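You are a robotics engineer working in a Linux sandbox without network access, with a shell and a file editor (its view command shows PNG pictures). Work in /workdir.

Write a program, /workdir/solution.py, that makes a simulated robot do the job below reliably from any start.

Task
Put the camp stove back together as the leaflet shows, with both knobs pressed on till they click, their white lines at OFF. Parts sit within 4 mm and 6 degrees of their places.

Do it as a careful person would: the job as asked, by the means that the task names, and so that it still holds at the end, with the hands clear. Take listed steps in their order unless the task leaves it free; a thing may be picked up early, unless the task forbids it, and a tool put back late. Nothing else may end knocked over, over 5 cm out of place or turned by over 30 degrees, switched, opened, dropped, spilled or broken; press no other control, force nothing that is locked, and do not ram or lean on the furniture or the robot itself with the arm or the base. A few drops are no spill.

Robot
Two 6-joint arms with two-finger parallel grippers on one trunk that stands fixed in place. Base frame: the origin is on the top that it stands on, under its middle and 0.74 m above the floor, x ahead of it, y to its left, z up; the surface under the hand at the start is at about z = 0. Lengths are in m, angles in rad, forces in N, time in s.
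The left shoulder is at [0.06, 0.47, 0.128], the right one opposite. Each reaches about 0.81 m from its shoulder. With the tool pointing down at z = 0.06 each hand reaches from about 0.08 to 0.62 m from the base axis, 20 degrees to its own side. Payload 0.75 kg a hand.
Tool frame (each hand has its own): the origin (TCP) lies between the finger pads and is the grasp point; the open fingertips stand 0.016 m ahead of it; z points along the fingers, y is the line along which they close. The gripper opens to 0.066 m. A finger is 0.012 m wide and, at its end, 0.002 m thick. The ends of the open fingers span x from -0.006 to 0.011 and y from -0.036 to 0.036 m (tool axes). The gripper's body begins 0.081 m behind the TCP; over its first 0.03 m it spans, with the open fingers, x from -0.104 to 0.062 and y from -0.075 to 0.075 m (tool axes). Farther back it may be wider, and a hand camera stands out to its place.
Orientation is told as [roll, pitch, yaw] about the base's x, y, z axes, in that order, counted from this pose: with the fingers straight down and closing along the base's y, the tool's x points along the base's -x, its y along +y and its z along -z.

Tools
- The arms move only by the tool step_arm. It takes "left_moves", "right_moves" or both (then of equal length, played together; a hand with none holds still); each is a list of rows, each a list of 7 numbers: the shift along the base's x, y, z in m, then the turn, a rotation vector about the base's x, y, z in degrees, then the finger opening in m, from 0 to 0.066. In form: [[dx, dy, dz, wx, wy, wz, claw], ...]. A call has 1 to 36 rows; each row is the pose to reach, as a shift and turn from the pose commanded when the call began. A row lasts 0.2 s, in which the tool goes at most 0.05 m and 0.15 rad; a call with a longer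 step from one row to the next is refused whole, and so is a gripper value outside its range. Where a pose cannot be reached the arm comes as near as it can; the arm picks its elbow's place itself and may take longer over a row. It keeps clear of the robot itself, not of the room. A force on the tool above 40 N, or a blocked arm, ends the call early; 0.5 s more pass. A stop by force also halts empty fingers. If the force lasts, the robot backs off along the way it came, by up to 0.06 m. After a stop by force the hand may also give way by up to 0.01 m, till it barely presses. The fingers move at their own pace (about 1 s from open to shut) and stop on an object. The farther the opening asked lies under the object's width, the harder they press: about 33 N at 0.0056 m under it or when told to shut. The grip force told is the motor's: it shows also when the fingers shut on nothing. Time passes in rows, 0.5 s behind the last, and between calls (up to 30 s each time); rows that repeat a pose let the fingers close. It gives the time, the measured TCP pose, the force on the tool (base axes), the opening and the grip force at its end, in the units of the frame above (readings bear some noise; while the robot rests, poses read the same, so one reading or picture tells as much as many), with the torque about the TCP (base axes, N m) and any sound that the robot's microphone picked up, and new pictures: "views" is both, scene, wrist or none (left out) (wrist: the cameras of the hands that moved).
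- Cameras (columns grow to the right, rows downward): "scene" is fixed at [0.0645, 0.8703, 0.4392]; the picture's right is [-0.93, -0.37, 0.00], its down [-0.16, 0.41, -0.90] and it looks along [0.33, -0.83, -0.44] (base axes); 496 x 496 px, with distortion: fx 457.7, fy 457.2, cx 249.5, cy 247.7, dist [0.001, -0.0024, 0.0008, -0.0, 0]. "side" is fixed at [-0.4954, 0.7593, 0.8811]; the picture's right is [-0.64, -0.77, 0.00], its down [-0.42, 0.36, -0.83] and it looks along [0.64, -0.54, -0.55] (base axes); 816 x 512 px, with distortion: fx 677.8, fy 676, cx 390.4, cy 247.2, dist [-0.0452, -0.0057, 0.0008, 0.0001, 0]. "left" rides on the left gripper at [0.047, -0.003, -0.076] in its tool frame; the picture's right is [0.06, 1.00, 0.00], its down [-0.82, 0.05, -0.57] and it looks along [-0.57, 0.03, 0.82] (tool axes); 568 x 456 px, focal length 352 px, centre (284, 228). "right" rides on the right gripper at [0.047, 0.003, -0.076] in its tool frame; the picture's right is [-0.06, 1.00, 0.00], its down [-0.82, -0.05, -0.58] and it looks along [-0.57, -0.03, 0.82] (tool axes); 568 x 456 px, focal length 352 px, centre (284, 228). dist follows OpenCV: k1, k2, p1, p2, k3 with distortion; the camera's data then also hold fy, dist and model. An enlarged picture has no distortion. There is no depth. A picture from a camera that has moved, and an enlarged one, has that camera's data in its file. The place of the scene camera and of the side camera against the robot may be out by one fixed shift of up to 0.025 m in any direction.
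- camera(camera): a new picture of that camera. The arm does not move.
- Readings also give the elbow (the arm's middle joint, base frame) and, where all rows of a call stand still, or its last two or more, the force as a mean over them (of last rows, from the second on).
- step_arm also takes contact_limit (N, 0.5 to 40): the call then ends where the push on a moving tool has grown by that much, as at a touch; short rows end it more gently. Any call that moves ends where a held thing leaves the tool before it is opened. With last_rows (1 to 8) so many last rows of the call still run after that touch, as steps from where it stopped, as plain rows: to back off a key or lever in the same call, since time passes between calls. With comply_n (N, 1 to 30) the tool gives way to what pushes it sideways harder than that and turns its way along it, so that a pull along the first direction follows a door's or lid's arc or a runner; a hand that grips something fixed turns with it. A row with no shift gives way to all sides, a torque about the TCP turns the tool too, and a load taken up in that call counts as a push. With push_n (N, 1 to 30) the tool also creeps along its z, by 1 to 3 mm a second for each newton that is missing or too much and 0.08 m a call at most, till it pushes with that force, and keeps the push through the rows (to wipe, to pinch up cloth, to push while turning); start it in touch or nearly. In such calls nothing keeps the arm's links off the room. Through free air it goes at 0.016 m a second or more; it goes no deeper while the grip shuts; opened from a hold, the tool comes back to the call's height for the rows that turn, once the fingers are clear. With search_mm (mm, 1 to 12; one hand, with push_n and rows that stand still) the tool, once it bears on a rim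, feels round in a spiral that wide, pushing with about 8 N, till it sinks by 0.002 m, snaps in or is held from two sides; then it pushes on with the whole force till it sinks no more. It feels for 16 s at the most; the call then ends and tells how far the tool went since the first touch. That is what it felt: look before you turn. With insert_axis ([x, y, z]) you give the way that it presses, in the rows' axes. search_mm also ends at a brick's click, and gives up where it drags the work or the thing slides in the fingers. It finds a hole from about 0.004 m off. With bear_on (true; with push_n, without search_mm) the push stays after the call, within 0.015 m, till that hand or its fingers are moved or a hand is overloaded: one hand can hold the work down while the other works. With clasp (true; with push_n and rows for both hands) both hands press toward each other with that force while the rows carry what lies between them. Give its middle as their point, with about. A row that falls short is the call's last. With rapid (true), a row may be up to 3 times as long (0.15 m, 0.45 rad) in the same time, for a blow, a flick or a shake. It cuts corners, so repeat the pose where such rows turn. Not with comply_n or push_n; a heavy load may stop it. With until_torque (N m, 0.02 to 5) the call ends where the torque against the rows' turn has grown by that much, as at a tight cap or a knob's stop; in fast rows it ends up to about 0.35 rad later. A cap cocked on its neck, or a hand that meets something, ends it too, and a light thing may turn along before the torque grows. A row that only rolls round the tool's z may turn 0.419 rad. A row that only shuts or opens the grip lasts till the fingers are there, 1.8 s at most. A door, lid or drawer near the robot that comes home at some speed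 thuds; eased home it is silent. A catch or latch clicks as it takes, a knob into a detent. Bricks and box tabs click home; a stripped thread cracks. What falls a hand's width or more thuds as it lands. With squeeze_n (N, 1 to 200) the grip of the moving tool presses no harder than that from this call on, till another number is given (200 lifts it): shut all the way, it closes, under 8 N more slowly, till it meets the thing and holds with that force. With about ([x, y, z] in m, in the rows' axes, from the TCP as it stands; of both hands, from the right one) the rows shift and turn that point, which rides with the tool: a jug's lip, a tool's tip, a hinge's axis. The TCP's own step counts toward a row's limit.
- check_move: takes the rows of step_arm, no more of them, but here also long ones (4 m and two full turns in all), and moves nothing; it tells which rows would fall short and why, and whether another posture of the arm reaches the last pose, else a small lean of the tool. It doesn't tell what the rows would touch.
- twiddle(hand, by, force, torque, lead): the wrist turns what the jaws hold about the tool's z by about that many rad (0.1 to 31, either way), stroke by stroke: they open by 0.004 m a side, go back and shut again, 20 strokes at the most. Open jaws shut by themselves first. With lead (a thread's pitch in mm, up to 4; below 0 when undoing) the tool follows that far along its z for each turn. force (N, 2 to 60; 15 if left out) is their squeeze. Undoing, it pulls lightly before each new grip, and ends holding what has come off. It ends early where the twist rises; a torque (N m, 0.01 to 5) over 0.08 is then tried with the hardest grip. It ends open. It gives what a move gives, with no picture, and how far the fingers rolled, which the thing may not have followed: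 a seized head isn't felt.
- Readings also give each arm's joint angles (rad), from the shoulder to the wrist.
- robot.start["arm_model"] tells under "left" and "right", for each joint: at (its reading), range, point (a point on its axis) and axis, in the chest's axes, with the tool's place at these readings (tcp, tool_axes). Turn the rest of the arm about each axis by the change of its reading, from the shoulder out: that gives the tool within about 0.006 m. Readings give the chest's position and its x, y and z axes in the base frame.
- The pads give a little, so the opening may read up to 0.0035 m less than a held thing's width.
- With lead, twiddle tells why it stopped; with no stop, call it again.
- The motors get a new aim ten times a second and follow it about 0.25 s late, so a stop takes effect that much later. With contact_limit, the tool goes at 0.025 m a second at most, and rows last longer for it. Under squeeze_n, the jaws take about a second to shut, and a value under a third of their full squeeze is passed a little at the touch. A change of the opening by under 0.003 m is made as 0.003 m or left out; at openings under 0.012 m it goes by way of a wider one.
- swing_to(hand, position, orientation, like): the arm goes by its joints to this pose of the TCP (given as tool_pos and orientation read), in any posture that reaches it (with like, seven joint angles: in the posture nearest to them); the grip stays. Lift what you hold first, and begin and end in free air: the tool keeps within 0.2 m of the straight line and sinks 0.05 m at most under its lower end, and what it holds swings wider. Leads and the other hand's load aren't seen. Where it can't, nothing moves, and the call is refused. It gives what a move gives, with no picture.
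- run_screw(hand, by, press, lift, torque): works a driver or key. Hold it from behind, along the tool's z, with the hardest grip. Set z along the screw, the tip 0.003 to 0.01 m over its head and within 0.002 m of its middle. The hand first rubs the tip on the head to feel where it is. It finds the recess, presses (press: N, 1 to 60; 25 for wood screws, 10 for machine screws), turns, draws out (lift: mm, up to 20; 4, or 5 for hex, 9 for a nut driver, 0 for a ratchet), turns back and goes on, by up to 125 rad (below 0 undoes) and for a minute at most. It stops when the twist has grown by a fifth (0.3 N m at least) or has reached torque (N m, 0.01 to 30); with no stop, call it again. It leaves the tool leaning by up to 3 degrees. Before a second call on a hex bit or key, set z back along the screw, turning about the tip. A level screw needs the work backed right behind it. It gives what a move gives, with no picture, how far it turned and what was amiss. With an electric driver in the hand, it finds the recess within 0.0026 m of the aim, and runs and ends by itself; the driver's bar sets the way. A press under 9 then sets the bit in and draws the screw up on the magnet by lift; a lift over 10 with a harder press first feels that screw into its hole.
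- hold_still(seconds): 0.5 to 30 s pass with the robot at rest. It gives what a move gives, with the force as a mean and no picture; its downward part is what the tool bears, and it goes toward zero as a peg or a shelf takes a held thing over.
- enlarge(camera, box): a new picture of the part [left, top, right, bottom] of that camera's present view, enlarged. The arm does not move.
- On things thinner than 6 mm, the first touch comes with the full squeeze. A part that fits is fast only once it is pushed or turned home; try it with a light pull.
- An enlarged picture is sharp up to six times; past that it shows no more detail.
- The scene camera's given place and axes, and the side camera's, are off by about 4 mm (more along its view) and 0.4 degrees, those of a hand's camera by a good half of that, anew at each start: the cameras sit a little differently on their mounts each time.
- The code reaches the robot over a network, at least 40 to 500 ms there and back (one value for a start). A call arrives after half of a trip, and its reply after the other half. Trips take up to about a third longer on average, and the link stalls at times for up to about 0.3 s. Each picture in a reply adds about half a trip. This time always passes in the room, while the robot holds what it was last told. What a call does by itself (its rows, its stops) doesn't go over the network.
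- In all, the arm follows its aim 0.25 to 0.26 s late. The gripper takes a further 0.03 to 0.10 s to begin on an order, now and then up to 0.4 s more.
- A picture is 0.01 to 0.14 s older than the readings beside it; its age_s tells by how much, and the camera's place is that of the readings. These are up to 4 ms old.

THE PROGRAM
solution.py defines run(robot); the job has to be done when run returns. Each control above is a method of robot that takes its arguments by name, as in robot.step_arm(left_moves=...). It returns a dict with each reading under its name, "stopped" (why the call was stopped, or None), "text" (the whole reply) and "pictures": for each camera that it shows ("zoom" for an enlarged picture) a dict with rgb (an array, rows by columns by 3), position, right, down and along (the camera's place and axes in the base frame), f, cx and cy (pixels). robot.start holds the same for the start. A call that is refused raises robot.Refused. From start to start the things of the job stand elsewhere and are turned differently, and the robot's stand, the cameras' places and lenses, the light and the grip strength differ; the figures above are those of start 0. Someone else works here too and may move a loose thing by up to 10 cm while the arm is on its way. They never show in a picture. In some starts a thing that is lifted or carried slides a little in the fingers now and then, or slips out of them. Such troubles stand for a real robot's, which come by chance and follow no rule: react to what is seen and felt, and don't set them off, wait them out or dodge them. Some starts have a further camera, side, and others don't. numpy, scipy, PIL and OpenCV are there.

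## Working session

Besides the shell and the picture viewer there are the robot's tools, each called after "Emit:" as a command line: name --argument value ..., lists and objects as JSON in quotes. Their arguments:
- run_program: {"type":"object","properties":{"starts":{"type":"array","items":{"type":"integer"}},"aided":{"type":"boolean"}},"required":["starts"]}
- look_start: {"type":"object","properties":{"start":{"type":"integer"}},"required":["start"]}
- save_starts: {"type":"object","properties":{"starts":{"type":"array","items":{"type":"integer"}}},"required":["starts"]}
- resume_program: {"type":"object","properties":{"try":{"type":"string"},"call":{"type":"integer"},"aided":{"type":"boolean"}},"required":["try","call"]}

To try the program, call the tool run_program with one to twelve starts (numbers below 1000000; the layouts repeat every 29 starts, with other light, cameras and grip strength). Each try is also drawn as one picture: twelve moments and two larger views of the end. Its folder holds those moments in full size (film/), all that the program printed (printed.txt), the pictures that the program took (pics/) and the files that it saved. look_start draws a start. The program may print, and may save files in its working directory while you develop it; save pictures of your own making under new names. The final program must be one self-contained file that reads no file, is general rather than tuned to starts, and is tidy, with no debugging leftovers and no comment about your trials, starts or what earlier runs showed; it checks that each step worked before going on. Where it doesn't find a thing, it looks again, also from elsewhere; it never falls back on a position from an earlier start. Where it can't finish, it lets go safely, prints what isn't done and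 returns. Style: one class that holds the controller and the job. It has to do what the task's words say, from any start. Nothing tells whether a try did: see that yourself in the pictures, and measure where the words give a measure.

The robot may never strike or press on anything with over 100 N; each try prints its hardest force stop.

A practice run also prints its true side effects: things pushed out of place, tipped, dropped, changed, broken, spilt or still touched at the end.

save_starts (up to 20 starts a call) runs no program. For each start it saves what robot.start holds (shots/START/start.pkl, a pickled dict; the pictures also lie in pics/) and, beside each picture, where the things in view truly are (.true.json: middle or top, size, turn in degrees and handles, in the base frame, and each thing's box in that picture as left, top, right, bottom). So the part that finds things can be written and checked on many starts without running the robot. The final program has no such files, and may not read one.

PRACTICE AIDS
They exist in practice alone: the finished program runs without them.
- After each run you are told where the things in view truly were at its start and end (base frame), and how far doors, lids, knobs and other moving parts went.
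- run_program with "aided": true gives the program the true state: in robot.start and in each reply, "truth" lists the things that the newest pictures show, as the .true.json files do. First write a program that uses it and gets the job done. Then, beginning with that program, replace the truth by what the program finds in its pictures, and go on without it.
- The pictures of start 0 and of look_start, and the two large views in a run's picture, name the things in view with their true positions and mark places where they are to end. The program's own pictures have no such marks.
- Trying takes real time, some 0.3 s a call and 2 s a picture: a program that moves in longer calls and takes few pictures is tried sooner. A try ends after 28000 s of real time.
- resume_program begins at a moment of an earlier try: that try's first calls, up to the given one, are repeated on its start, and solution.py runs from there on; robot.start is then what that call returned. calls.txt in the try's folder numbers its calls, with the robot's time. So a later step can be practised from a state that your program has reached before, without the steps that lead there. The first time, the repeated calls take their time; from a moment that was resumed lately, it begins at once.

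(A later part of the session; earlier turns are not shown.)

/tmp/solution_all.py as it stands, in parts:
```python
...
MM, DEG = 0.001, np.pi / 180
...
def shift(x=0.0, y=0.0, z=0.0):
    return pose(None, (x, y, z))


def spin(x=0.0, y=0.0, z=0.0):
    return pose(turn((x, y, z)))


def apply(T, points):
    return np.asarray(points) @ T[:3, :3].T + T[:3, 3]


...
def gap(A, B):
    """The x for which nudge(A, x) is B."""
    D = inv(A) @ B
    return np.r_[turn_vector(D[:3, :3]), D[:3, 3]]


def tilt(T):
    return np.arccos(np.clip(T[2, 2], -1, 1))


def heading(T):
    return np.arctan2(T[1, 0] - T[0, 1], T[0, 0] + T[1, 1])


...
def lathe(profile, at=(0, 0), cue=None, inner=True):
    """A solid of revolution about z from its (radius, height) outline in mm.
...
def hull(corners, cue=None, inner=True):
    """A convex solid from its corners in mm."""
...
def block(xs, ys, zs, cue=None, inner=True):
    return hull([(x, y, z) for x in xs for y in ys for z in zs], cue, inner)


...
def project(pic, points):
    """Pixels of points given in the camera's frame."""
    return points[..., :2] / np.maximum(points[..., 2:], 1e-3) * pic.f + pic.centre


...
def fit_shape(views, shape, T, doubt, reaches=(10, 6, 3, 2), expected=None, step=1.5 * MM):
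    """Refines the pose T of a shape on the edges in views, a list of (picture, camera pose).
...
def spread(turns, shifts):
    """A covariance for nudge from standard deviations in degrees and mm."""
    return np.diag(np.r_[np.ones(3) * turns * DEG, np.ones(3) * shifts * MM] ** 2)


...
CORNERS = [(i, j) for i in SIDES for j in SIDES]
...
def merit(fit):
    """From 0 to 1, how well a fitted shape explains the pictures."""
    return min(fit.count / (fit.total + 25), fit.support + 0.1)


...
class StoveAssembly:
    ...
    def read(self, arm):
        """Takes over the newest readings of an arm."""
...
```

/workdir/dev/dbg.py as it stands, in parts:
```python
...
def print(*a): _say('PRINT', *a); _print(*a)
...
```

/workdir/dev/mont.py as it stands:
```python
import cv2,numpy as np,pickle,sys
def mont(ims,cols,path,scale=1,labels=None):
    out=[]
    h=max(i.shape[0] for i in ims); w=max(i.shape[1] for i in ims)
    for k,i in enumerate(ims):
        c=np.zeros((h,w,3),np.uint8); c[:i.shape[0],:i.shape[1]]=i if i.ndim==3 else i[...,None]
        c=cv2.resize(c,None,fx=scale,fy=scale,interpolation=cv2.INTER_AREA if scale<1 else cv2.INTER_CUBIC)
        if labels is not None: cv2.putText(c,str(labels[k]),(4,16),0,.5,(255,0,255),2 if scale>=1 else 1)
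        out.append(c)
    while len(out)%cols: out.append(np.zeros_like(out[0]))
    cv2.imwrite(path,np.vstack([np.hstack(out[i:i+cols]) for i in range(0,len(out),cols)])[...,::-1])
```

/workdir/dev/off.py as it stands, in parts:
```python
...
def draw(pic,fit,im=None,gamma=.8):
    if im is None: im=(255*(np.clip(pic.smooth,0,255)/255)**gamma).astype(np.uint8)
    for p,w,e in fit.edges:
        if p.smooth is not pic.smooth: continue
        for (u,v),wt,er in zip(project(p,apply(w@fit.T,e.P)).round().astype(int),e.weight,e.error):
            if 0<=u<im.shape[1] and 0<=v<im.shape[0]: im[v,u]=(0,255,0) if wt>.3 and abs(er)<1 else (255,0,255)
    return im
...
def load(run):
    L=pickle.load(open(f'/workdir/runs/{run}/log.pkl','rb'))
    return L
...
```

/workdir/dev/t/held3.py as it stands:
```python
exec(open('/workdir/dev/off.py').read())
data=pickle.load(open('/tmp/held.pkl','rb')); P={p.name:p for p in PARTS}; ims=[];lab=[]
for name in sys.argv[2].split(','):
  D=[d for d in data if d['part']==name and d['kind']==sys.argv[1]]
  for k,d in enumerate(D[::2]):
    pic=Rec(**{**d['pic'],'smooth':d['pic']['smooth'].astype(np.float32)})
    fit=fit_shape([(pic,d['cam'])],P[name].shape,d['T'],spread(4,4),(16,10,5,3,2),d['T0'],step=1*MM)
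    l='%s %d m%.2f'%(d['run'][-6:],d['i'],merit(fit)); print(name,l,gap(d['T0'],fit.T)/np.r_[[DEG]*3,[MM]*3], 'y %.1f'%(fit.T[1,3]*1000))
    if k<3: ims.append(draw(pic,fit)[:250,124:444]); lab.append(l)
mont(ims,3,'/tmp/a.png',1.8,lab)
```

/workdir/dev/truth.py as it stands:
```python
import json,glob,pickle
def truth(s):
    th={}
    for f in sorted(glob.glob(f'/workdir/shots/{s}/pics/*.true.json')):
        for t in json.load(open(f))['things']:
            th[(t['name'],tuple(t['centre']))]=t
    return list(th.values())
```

View /tmp/a.png

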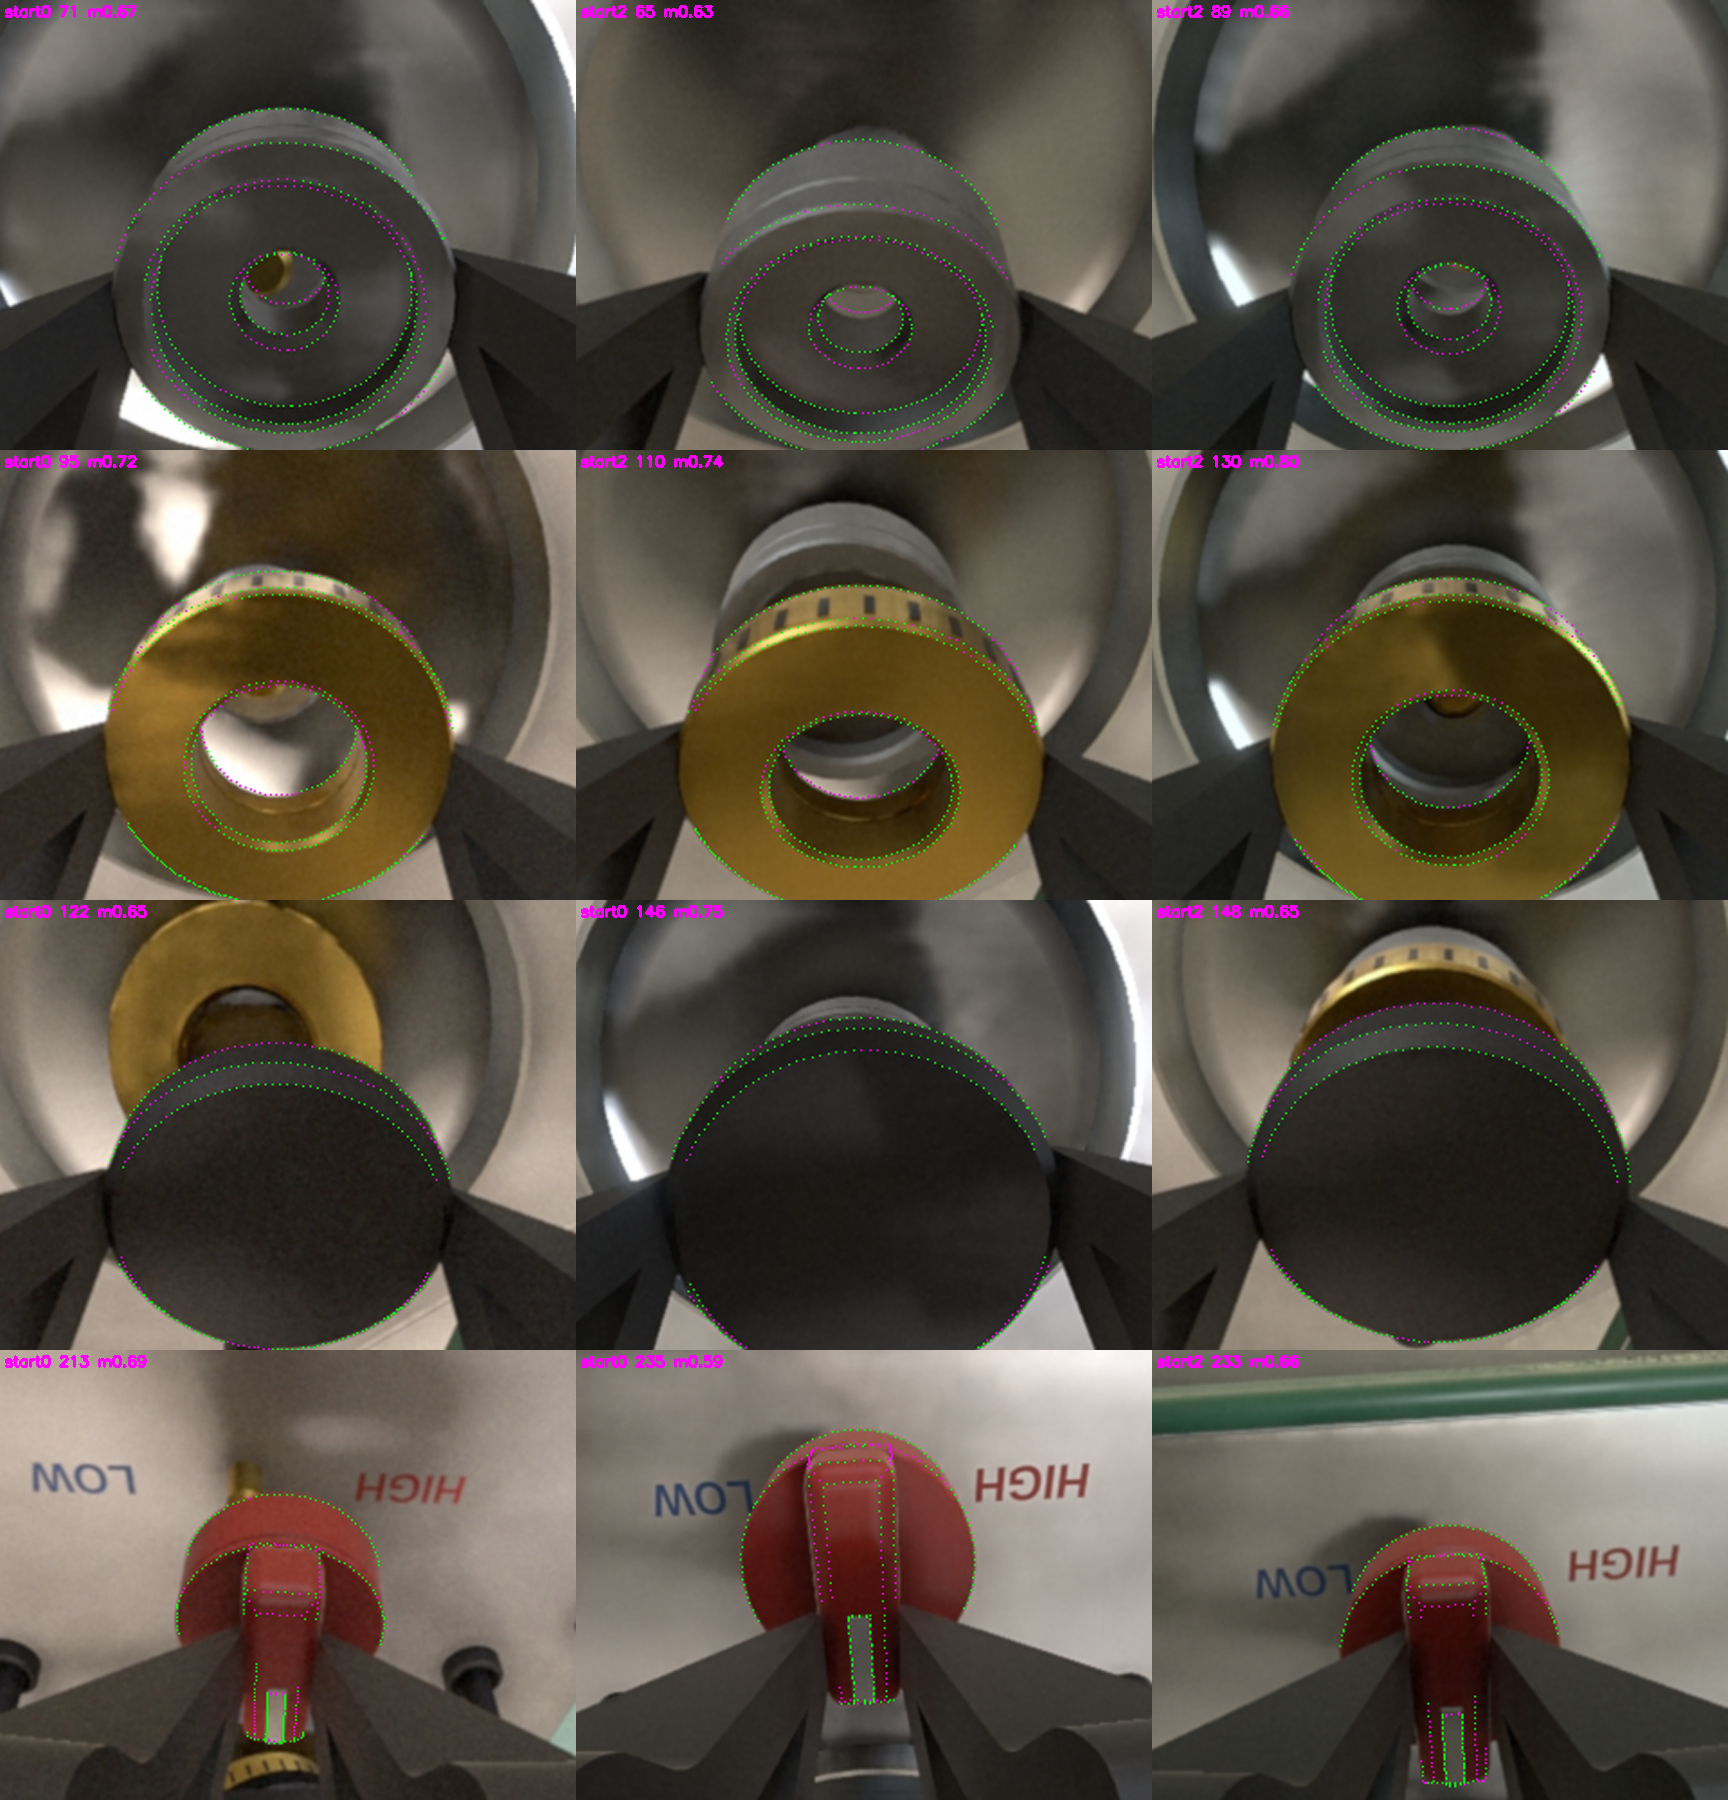

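```bash
cd /workdir && cat > dev/t/geo.py <<'E'
exec(open('/workdir/dev/off.py').read())
data=pickle.load(open('/tmp/held.pkl','rb'))
M={'knob':(lambda R,h,c,w,l,H,e,f,x0,x1,lw:[lathe([(0,h),(R-c,h),(R,h-c),(R,0),(0,0)],cue='red'),
        hull([(i*x,j*y,z) for i,j in CORNERS for x,y,z in ((l,w,12),(l,w,H-e),(l-f,w-f,H))],'red',False),block((x0,x1),(-lw,lw),(H-.2,H+.2),'any')],
        [17.8,12.7,.5,5.9,17.2,25,2,1.5,2,16,1.5],[0]),
   'burner base':(lambda R,H,b,b1,f,r1,r2,c:[lathe([(b,0),(b,f-c),(b1,f),(r1,f),(r1,H-1),(r2,H),(R,H),(R,0),(b,0)],cue='any')],[24,19,6.7,8,13.2,18.7,19.7,2.5],[0]),
   'burner disc':(lambda R,H,r1,h1,h0:[lathe([(0,H),(r1,H),(R,h1),(R,h0),(12,6),(12,0),(0,0)],cue='dark')],[28.5,15,26.5,12.9,6.4],[0,1]),
   'flame ring':(lambda R,H,b,b1,r1,h1,h0,b0:[lathe([(b0,0),(b,H-1),(b1,H),(r1,H),(R,h1),(R,h0),(17,6),(17,0),(b0,0)],cue='brass')],[27,17,13.7,14.7,26.4,16.2,6.2,13.7],[0,1])}
name=sys.argv[1]; make,x,fixed=M[name]; x=np.array(x,float)
D=[d for d in data if d['part']==name and d.get('ok',True)]
D=[d for d in D if d['kind']=='held'][::2]+[d for d in D if d['kind']=='loose'][1::2]
for d in D: d['p']=Rec(**{**d['pic'],'smooth':d['pic']['smooth'].astype(np.float32)})
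def score(x,keep=False):
    sh=make(*x); s=0; ms=[]
    for d in D:
        f=fit_shape([(d['p'],d['cam'])],sh,d['T'],spread(3,3),(3,2),step=1.0*MM); e=f.edges[0][2]
        s+=(e.weight*np.exp(-.5*(e.error/.6)**2)).mean(); ms.append(merit(f))
        if keep: d['T']=f.T
    if keep: print(np.round(ms,2))
    return s/len(D)
best=score(x,True); print(len(D),best)
for step in (.5,.25,.25):
    for k in range(len(x)):
        if k in fixed: continue
        for s in (step,-step):
            n=0
            while n<5:
                y=x.copy(); y[k]+=s
                try: v=score(y)
                except Exception: break
                if v<=best: break
                best,x,n=v,y,n+1
            if n: break
    best=score(x,True); print(name,x,best)
E
(python dev/t/geo.py knob; python dev/t/geo.py 'burner disc') > /tmp/g1.txt & (python dev/t/geo.py 'burner base'; python dev/t/geo.py 'flame ring') > /tmp/g2.txt; wait; cat /tmp/g1.txt /tmp/g2.txt; python dev/t/held3.py loose 'knob,drip ring' | head -30
```

```text
[0.58 0.37 0.57 0.53 0.55 0.57 0.61 0.58]
8 0.4750428371807896
[0.8  0.38 0.77 0.73 0.76 0.83 0.79 0.69]
knob [17.8 13.7  0.   5.4 14.7 26.5  2.   1.5  2.  14.5  1.5] 0.6782636272982824
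[0.78 0.46 0.78 0.75 0.78 0.84 0.79 0.72]
knob [17.8  13.45  0.    5.4  14.7  26.5   2.25  1.5   2.   14.    1.5 ] 0.6879087528217955
[0.79 0.46 0.77 0.75 0.77 0.84 0.79 0.74]
knob [17.8  13.45  0.    5.4  14.7  26.75  2.25  1.5   2.   14.    1.5 ] 0.6897066150990163
[0.65 0.75 0.64 0.62 0.49 0.65 0.73 0.74 0.68 0.76 0.64 0.64]
12 0.6514858364294537
[0.65 0.75 0.64 0.62 0.49 0.65 0.73 0.74 0.68 0.76 0.64 0.64]
burner disc [28.5 15.  26.5 12.9  6.4] 0.651507083371911
[0.65 0.75 0.64 0.62 0.48 0.67 0.73 0.72 0.69 0.82 0.67 0.69]
burner disc [28.5  15.   26.5  12.65  6.15] 0.6556369928272738
[0.65 0.75 0.64 0.62 0.49 0.67 0.73 0.72 0.69 0.82 0.67 0.69]
burner disc [28.5  15.   26.5  12.65  6.15] 0.655907967409077
[0.67 0.64 0.66 0.65 0.75 0.76 0.66 0.72 0.74]
9 0.6125968534247068
[0.65 0.61 0.62 0.64 0.8  0.77 0.55 0.75 0.75]
burner base [24.  19.   6.7  8.  12.7 18.7 19.7  2. ] 0.6148017282474592
[0.66 0.61 0.63 0.64 0.8  0.78 0.51 0.75 0.75]
burner base [24.   18.75  6.7   8.   12.45 18.7  19.7   2.25] 0.6189580136500922
[0.68 0.6  0.65 0.65 0.8  0.78 0.57 0.74 0.75]
burner base [24.   18.5   6.7   8.   12.45 18.7  19.7   2.5 ] 0.6249579385058434
[0.72 0.74 0.8  0.84 0.73 0.82 0.52 0.71 0.79 0.65]
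10 0.6592540541020303
[0.72 0.72 0.79 0.84 0.71 0.82 0.7  0.71 0.8  0.66]
flame ring [27.  17.  13.7 14.7 26.4 16.2  6.7 13.7] 0.6732546788646585
[0.74 0.72 0.8  0.84 0.73 0.82 0.79 0.7  0.81 0.67]
flame ring [27.   17.   13.7  14.7  26.4  16.2   6.95 13.95] 0.6808762442154601
[0.75 0.74 0.81 0.84 0.75 0.81 0.78 0.7  0.8  0.67]
flame ring [27.   17.   13.7  14.7  26.4  16.2   6.2  13.95] 0.6920736975992015
knob start0 201 m0.74 [-0.48  3.66  1.43 -6.12 -0.93  3.37] y 413.8
knob start0 222 m0.68 [-0.4   3.78 -1.34 -3.44 -1.2   1.79] y -530.1
knob start2 223 m0.29 [16.76 -1.74  9.39 -1.23  8.18  3.1 ] y 413.8
knob start2 228 m0.65 [ 0.09  1.12  0.31  0.05 -0.12  0.22] y -510.7
knob start7 215 m0.66 [-3.69  1.71 -3.88  1.24 -1.54  2.88] y -538.9
drip ring start0 9 m0.58 [-1.15  1.22 -0.05 -0.41  1.74  3.17] y 279.3
drip ring start0 30 m0.48 [ 1.85 -2.23 -0.06  1.09  1.87 -3.48] y -353.2
drip ring start2 9 m0.44 [ 1.73 -3.43 -0.28  2.02  0.48  2.7 ] y 272.2
drip ring start2 29 m0.49 [ 0.84  0.78  0.18  0.47  3.08 -1.39] y -354.6
drip ring start7 9 m0.46 [-1.17  0.72 -1.11  2.16 -0.23 -3.75] y 259.3
drip ring start7 30 m0.39 [ 0.46 -0.12  0.29  0.9   1.78 -1.72] y -416.6
```

```bash
cd /workdir && python - <<'E'
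import sys; sys.path.insert(0,'dev')
from truth import truth
for t in truth(0): print(t['name'],t['size'] if 'size' in t else t.keys())
E
cat > dev/t/geo2.py <<'E'
exec(open('/workdir/dev/t/geo.py').read().split('name=sys')[0])
make=M['knob'][0]; ims=[]
D=[d for d in data if d['part']=='knob' and d.get('ok',True)]
for x in ([17.8,13.45,0,5.4,14.7,26.75,2.25,1.5,2,14,1.5],[18,13,0,5.8,16.5,26,2,1.5,2,15,1.5],[18,14,0,5.8,16.5,26,2,1.5,2,15,1.5]):
    print(x)
    for k,d in enumerate([d for d in D if d['kind']=='held'][::2]+[d for d in D if d['kind']=='loose'][1::2]):
        p=Rec(**{**d['pic'],'smooth':d['pic']['smooth'].astype(np.float32)})
        f=fit_shape([(p,d['cam'])],make(*x),d['T'],spread(4,4),(5,3,2,2),d['T0'],step=1.0*MM)
        print('  ',d['kind'],'%.2f'%merit(f),gap(d['T0'],f.T)/np.r_[[DEG]*3,[MM]*3],'tilt %.1f z %.1f'%(tilt(f.T)/DEG,f.T[2,3]*1000) if d['kind']=='loose' else '')
        if k in (0,1,4,6):
            u,v=project(p,apply(inv(d['cam'])@f.T,[0,0,.013])).astype(int); im=np.pad(draw(p,f),((100,100),(100,100),(0,0))); ims.append(im[v:v+200,u:u+200])
mont(ims,4,'/tmp/a.png',2.2)
E
python dev/t/geo2.py
```

```text
steel drip ring [0.12, 0.12, 0.018]
grey burner base [0.048, 0.048, 0.019]
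brass flame ring [0.054, 0.054, 0.017]
black burner disc [0.057, 0.057, 0.015]
black pan support [0.14, 0.14, 0.068]
green wind shield [0.003, 0.17, 0.095]
steel drip ring [0.12, 0.12, 0.018]
grey burner base [0.048, 0.048, 0.019]
brass flame ring [0.054, 0.054, 0.017]
black burner disc [0.057, 0.057, 0.015]
black pan support [0.14, 0.14, 0.068]
green wind shield [0.003, 0.17, 0.095]
red gas knob [0.036, 0.036, 0.025]
red gas knob [0.036, 0.036, 0.025]
green camp stove [0.42, 0.26, 0.095]
left stove parts board [0.25, 0.38, 0.033]
[17.8, 13.45, 0, 5.4, 14.7, 26.75, 2.25, 1.5, 2, 14, 1.5]
   held 0.79 [ 0.52 -0.46  0.31  1.04  0.99 -1.28] 
   held 0.47 [ 1.65  0.77 -2.47 -2.44  2.23 -1.39] 
   held 0.77 [-0.4   2.29 -0.28 -0.6  -1.23  0.19] 
   held 0.74 [ 0.09  2.97 -0.11 -0.27  0.01 -1.43] 
   loose 0.77 [ 0.03  0.36 -0.29  0.33 -0.13 -0.88] tilt 1.2 z 7.6
   loose 0.84 [-1.06 -0.78 -0.54 -2.54 -0.14  1.15] tilt 1.6 z 7.3
   loose 0.79 [ 0.17 -0.16  0.2   0.37 -0.12 -0.97] tilt 2.6 z 8.3
   loose 0.75 [ 0.95 -0.19  0.68 -0.05  0.13  0.33] tilt 1.9 z 7.2
[18, 13, 0, 5.8, 16.5, 26, 2, 1.5, 2, 15, 1.5]
   held 0.77 [ 0.65  1.12 -0.09  1.62  1.06 -2.24] 
   held 0.45 [ 3.55  1.06 -4.9  -2.12  2.54 -1.71] 
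   held 0.70 [-0.56  3.34 -0.9   0.02 -1.27 -1.82] 
   held 0.57 [-0.17  2.3   0.38 -0.75 -0.   -2.69] 
   loose 0.61 [ 0.37 -0.02  0.95  0.85 -0.1  -1.22] tilt 1.1 z 7.3
   loose 0.66 [-1.47 -0.31 -1.39 -2.22 -0.22  0.32] tilt 1.1 z 6.5
   loose 0.65 [-0.57  0.54 -0.68  0.69 -0.2  -1.64] tilt 1.9 z 7.7
   loose 0.71 [ 0.56 -1.01  1.19 -0.57  0.12 -1.34] tilt 2.7 z 5.5
[18, 14, 0, 5.8, 16.5, 26, 2, 1.5, 2, 15, 1.5]
   held 0.79 [ 0.64 -1.21 -0.03  2.3   1.06 -2.75] 
   held 0.37 [ 2.79  1.23 -5.02 -2.2   2.21 -1.69] 
   held 0.70 [-0.81  1.95 -1.23  0.04 -1.28 -1.46] 
   held 0.58 [ 0.07  2.84  0.81 -0.8   0.01 -2.77] 
   loose 0.63 [ 0.37  0.25  0.52  1.69 -0.08 -2.85] tilt 1.3 z 5.6
   loose 0.68 [-1.38 -0.28 -1.16 -2.11 -0.25 -0.73] tilt 1.1 z 5.4
   loose 0.66 [-0.44  0.46 -0.69  0.89 -0.19 -2.81] tilt 2.0 z 6.5
   loose 0.73 [ 0.6  -0.05  1.02 -0.91  0.13 -2.8 ] tilt 1.7 z 4.0
```

View /tmp/a.png

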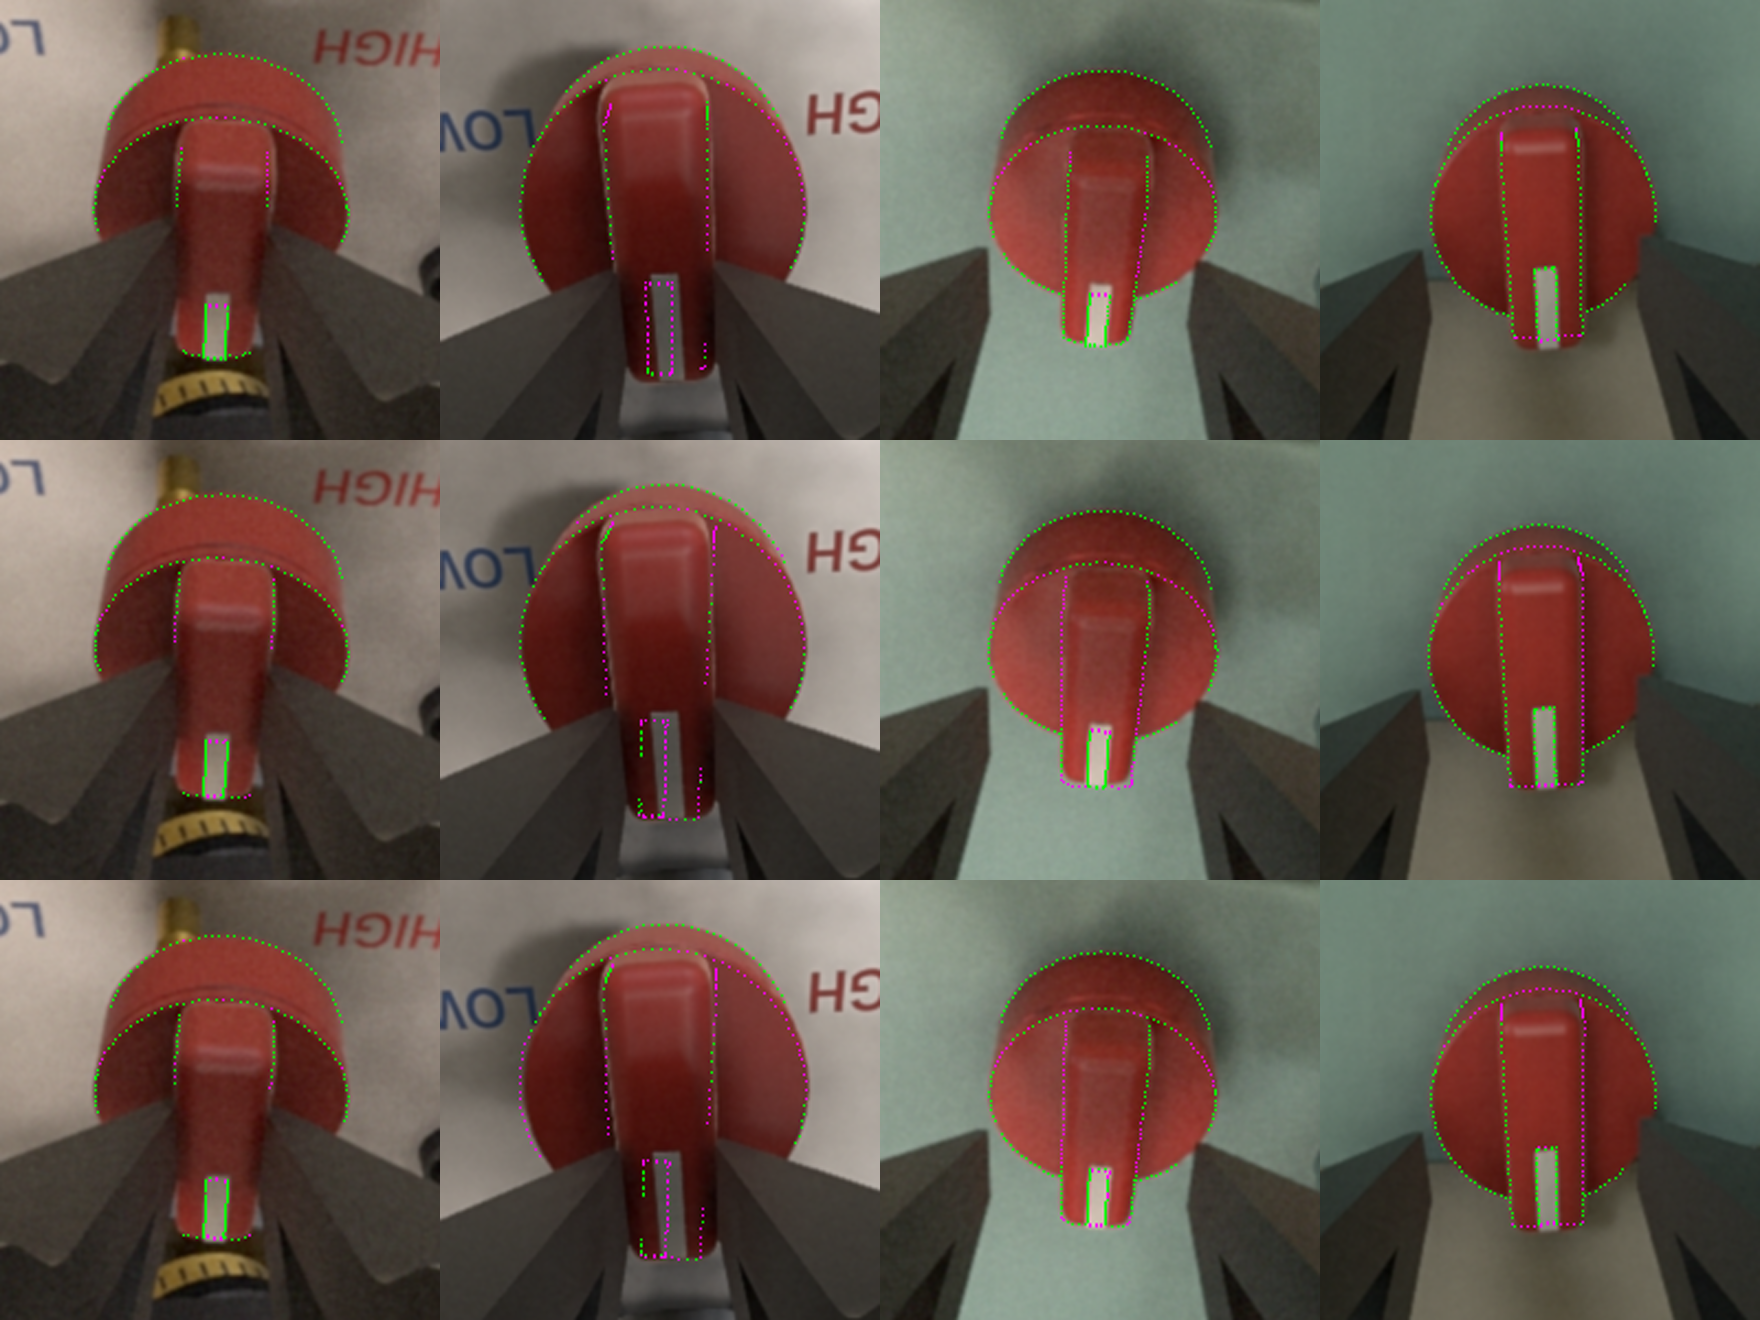

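```bash
cd /workdir && cat > dev/t/geo3.py <<'E'
exec(open('/workdir/dev/t/geo.py').read().split('name=sys')[0])
make=M['knob'][0]
D=[d for d in data if d['part']=='knob' and d.get('ok',True)]
D=[d for d in D if d['kind']=='held'][::2]+[d for d in D if d['kind']=='loose']
for d in D:
    d['p']=Rec(**{**d['pic'],'smooth':d['pic']['smooth'].astype(np.float32)})
    if d['kind']=='held':
        T=d['T']; a=np.arctan2(T[0,2],T[2,2]); s=np.sign((spin(y=-a)@T)[0,0]); d['T']=shift(T[0,3],0,T[2,3])@spin(y=a)@spin(z=0 if s>0 else np.pi); d['P']=spread((.7,5,.7),(4,.4,4))
    else: d['T']=shift(*d['T'][:3,3])@spin(z=heading(d['T'])); d['P']=spread((.3,.3,5),4)
    d['E']=d['T']
def score(x,keep=False):
    sh=make(*x); s=0; ms=[]
    for d in D:
        f=fit_shape([(d['p'],d['cam'])],sh,d['T'],d['P'],(5,3,2),d['E'],step=1.0*MM); e=f.edges[0][2]
        s+=(e.weight*np.exp(-.5*(e.error/.6)**2)).mean(); ms.append((merit(f),tilt(f.T)/DEG,f.T[2,3]*1000))
        if keep: d['T']=f.T; d['f']=f
    if keep: print(np.round(ms,2).T)
    return s/len(D)
x=np.array([17.9,13,0,5.6,16,25,2,1.5,1,15.5,1.5]); best=score(x,True); print(best)
for step in (.5,.25,.25):
    for k in (1,3,4,6,7,8,9,10):
        for s in (step,-step):
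            n=0
            while n<4:
                y=x.copy(); y[k]+=s; v=score(y)
                if v<=best: break
                best,x,n=v,y,n+1
            if n: break
    best=score(x,True); print(x,best)
ims=[]
for d in D[:12]:
    u,v=project(d['p'],apply(inv(d['cam'])@d['T'],[0,0,.013])).astype(int); im=np.pad(draw(d['p'],d['f']),((100,100),(100,100),(0,0))); ims.append(im[v:v+200,u:u+200])
mont(ims,4,'/tmp/a.png',2)
E
python dev/t/geo3.py
```

```text
[[  0.82   0.81   0.78   0.67   0.83   0.7    0.65   0.76   0.74   0.71   0.71   0.72]
 [159.62 177.11 176.89 176.84   0.29   0.15   0.08   0.14   0.07   0.04   0.15   0.09]
 [ 32.37  34.99  29.    31.41   7.69   7.66   2.65   7.13   8.29   8.49   6.35   6.57]]
0.6649939784012215
[[  0.75   0.8    0.76   0.79   0.79   0.71   0.61   0.84   0.82   0.83   0.82   0.8 ]
 [158.24 178.78 176.35 177.52   0.18   0.13   0.03   0.13   0.14   0.15   0.23   0.2 ]
 [ 32.7   34.48  29.45  30.64   8.47   8.42   2.56   7.69   8.89   8.93   7.16   7.27]]
[17.9 12.5  0.   5.6 14.5 25.   3.   2.   1.5 16.   1.5] 0.7062913540110576
[[  0.76   0.8    0.77   0.78   0.81   0.72   0.65   0.84   0.81   0.83   0.8    0.81]
 [158.51 179.   176.32 177.64   0.16   0.11   0.06   0.12   0.18   0.16   0.13   0.22]
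 [ 33.31  34.85  30.11  30.92   7.99   7.94   1.51   7.34   8.42   8.49   6.72   6.92]]
[17.9  12.75  0.    5.6  14.5  25.    3.    2.    1.75 16.    1.75] 0.7307465641935279
[[  0.75   0.81   0.78   0.77   0.83   0.73   0.64   0.84   0.8    0.82   0.79   0.81]
 [158.8  178.95 176.69 177.59   0.19   0.1    0.07   0.08   0.14   0.14   0.1    0.21]
 [ 33.74  35.05  29.91  31.11   7.56   7.55   1.1    7.08   8.14   8.2    6.3    6.63]]
[17.9  13.    0.    5.6  14.75 25.    3.    2.    1.75 16.    1.75] 0.7343354759058506
```

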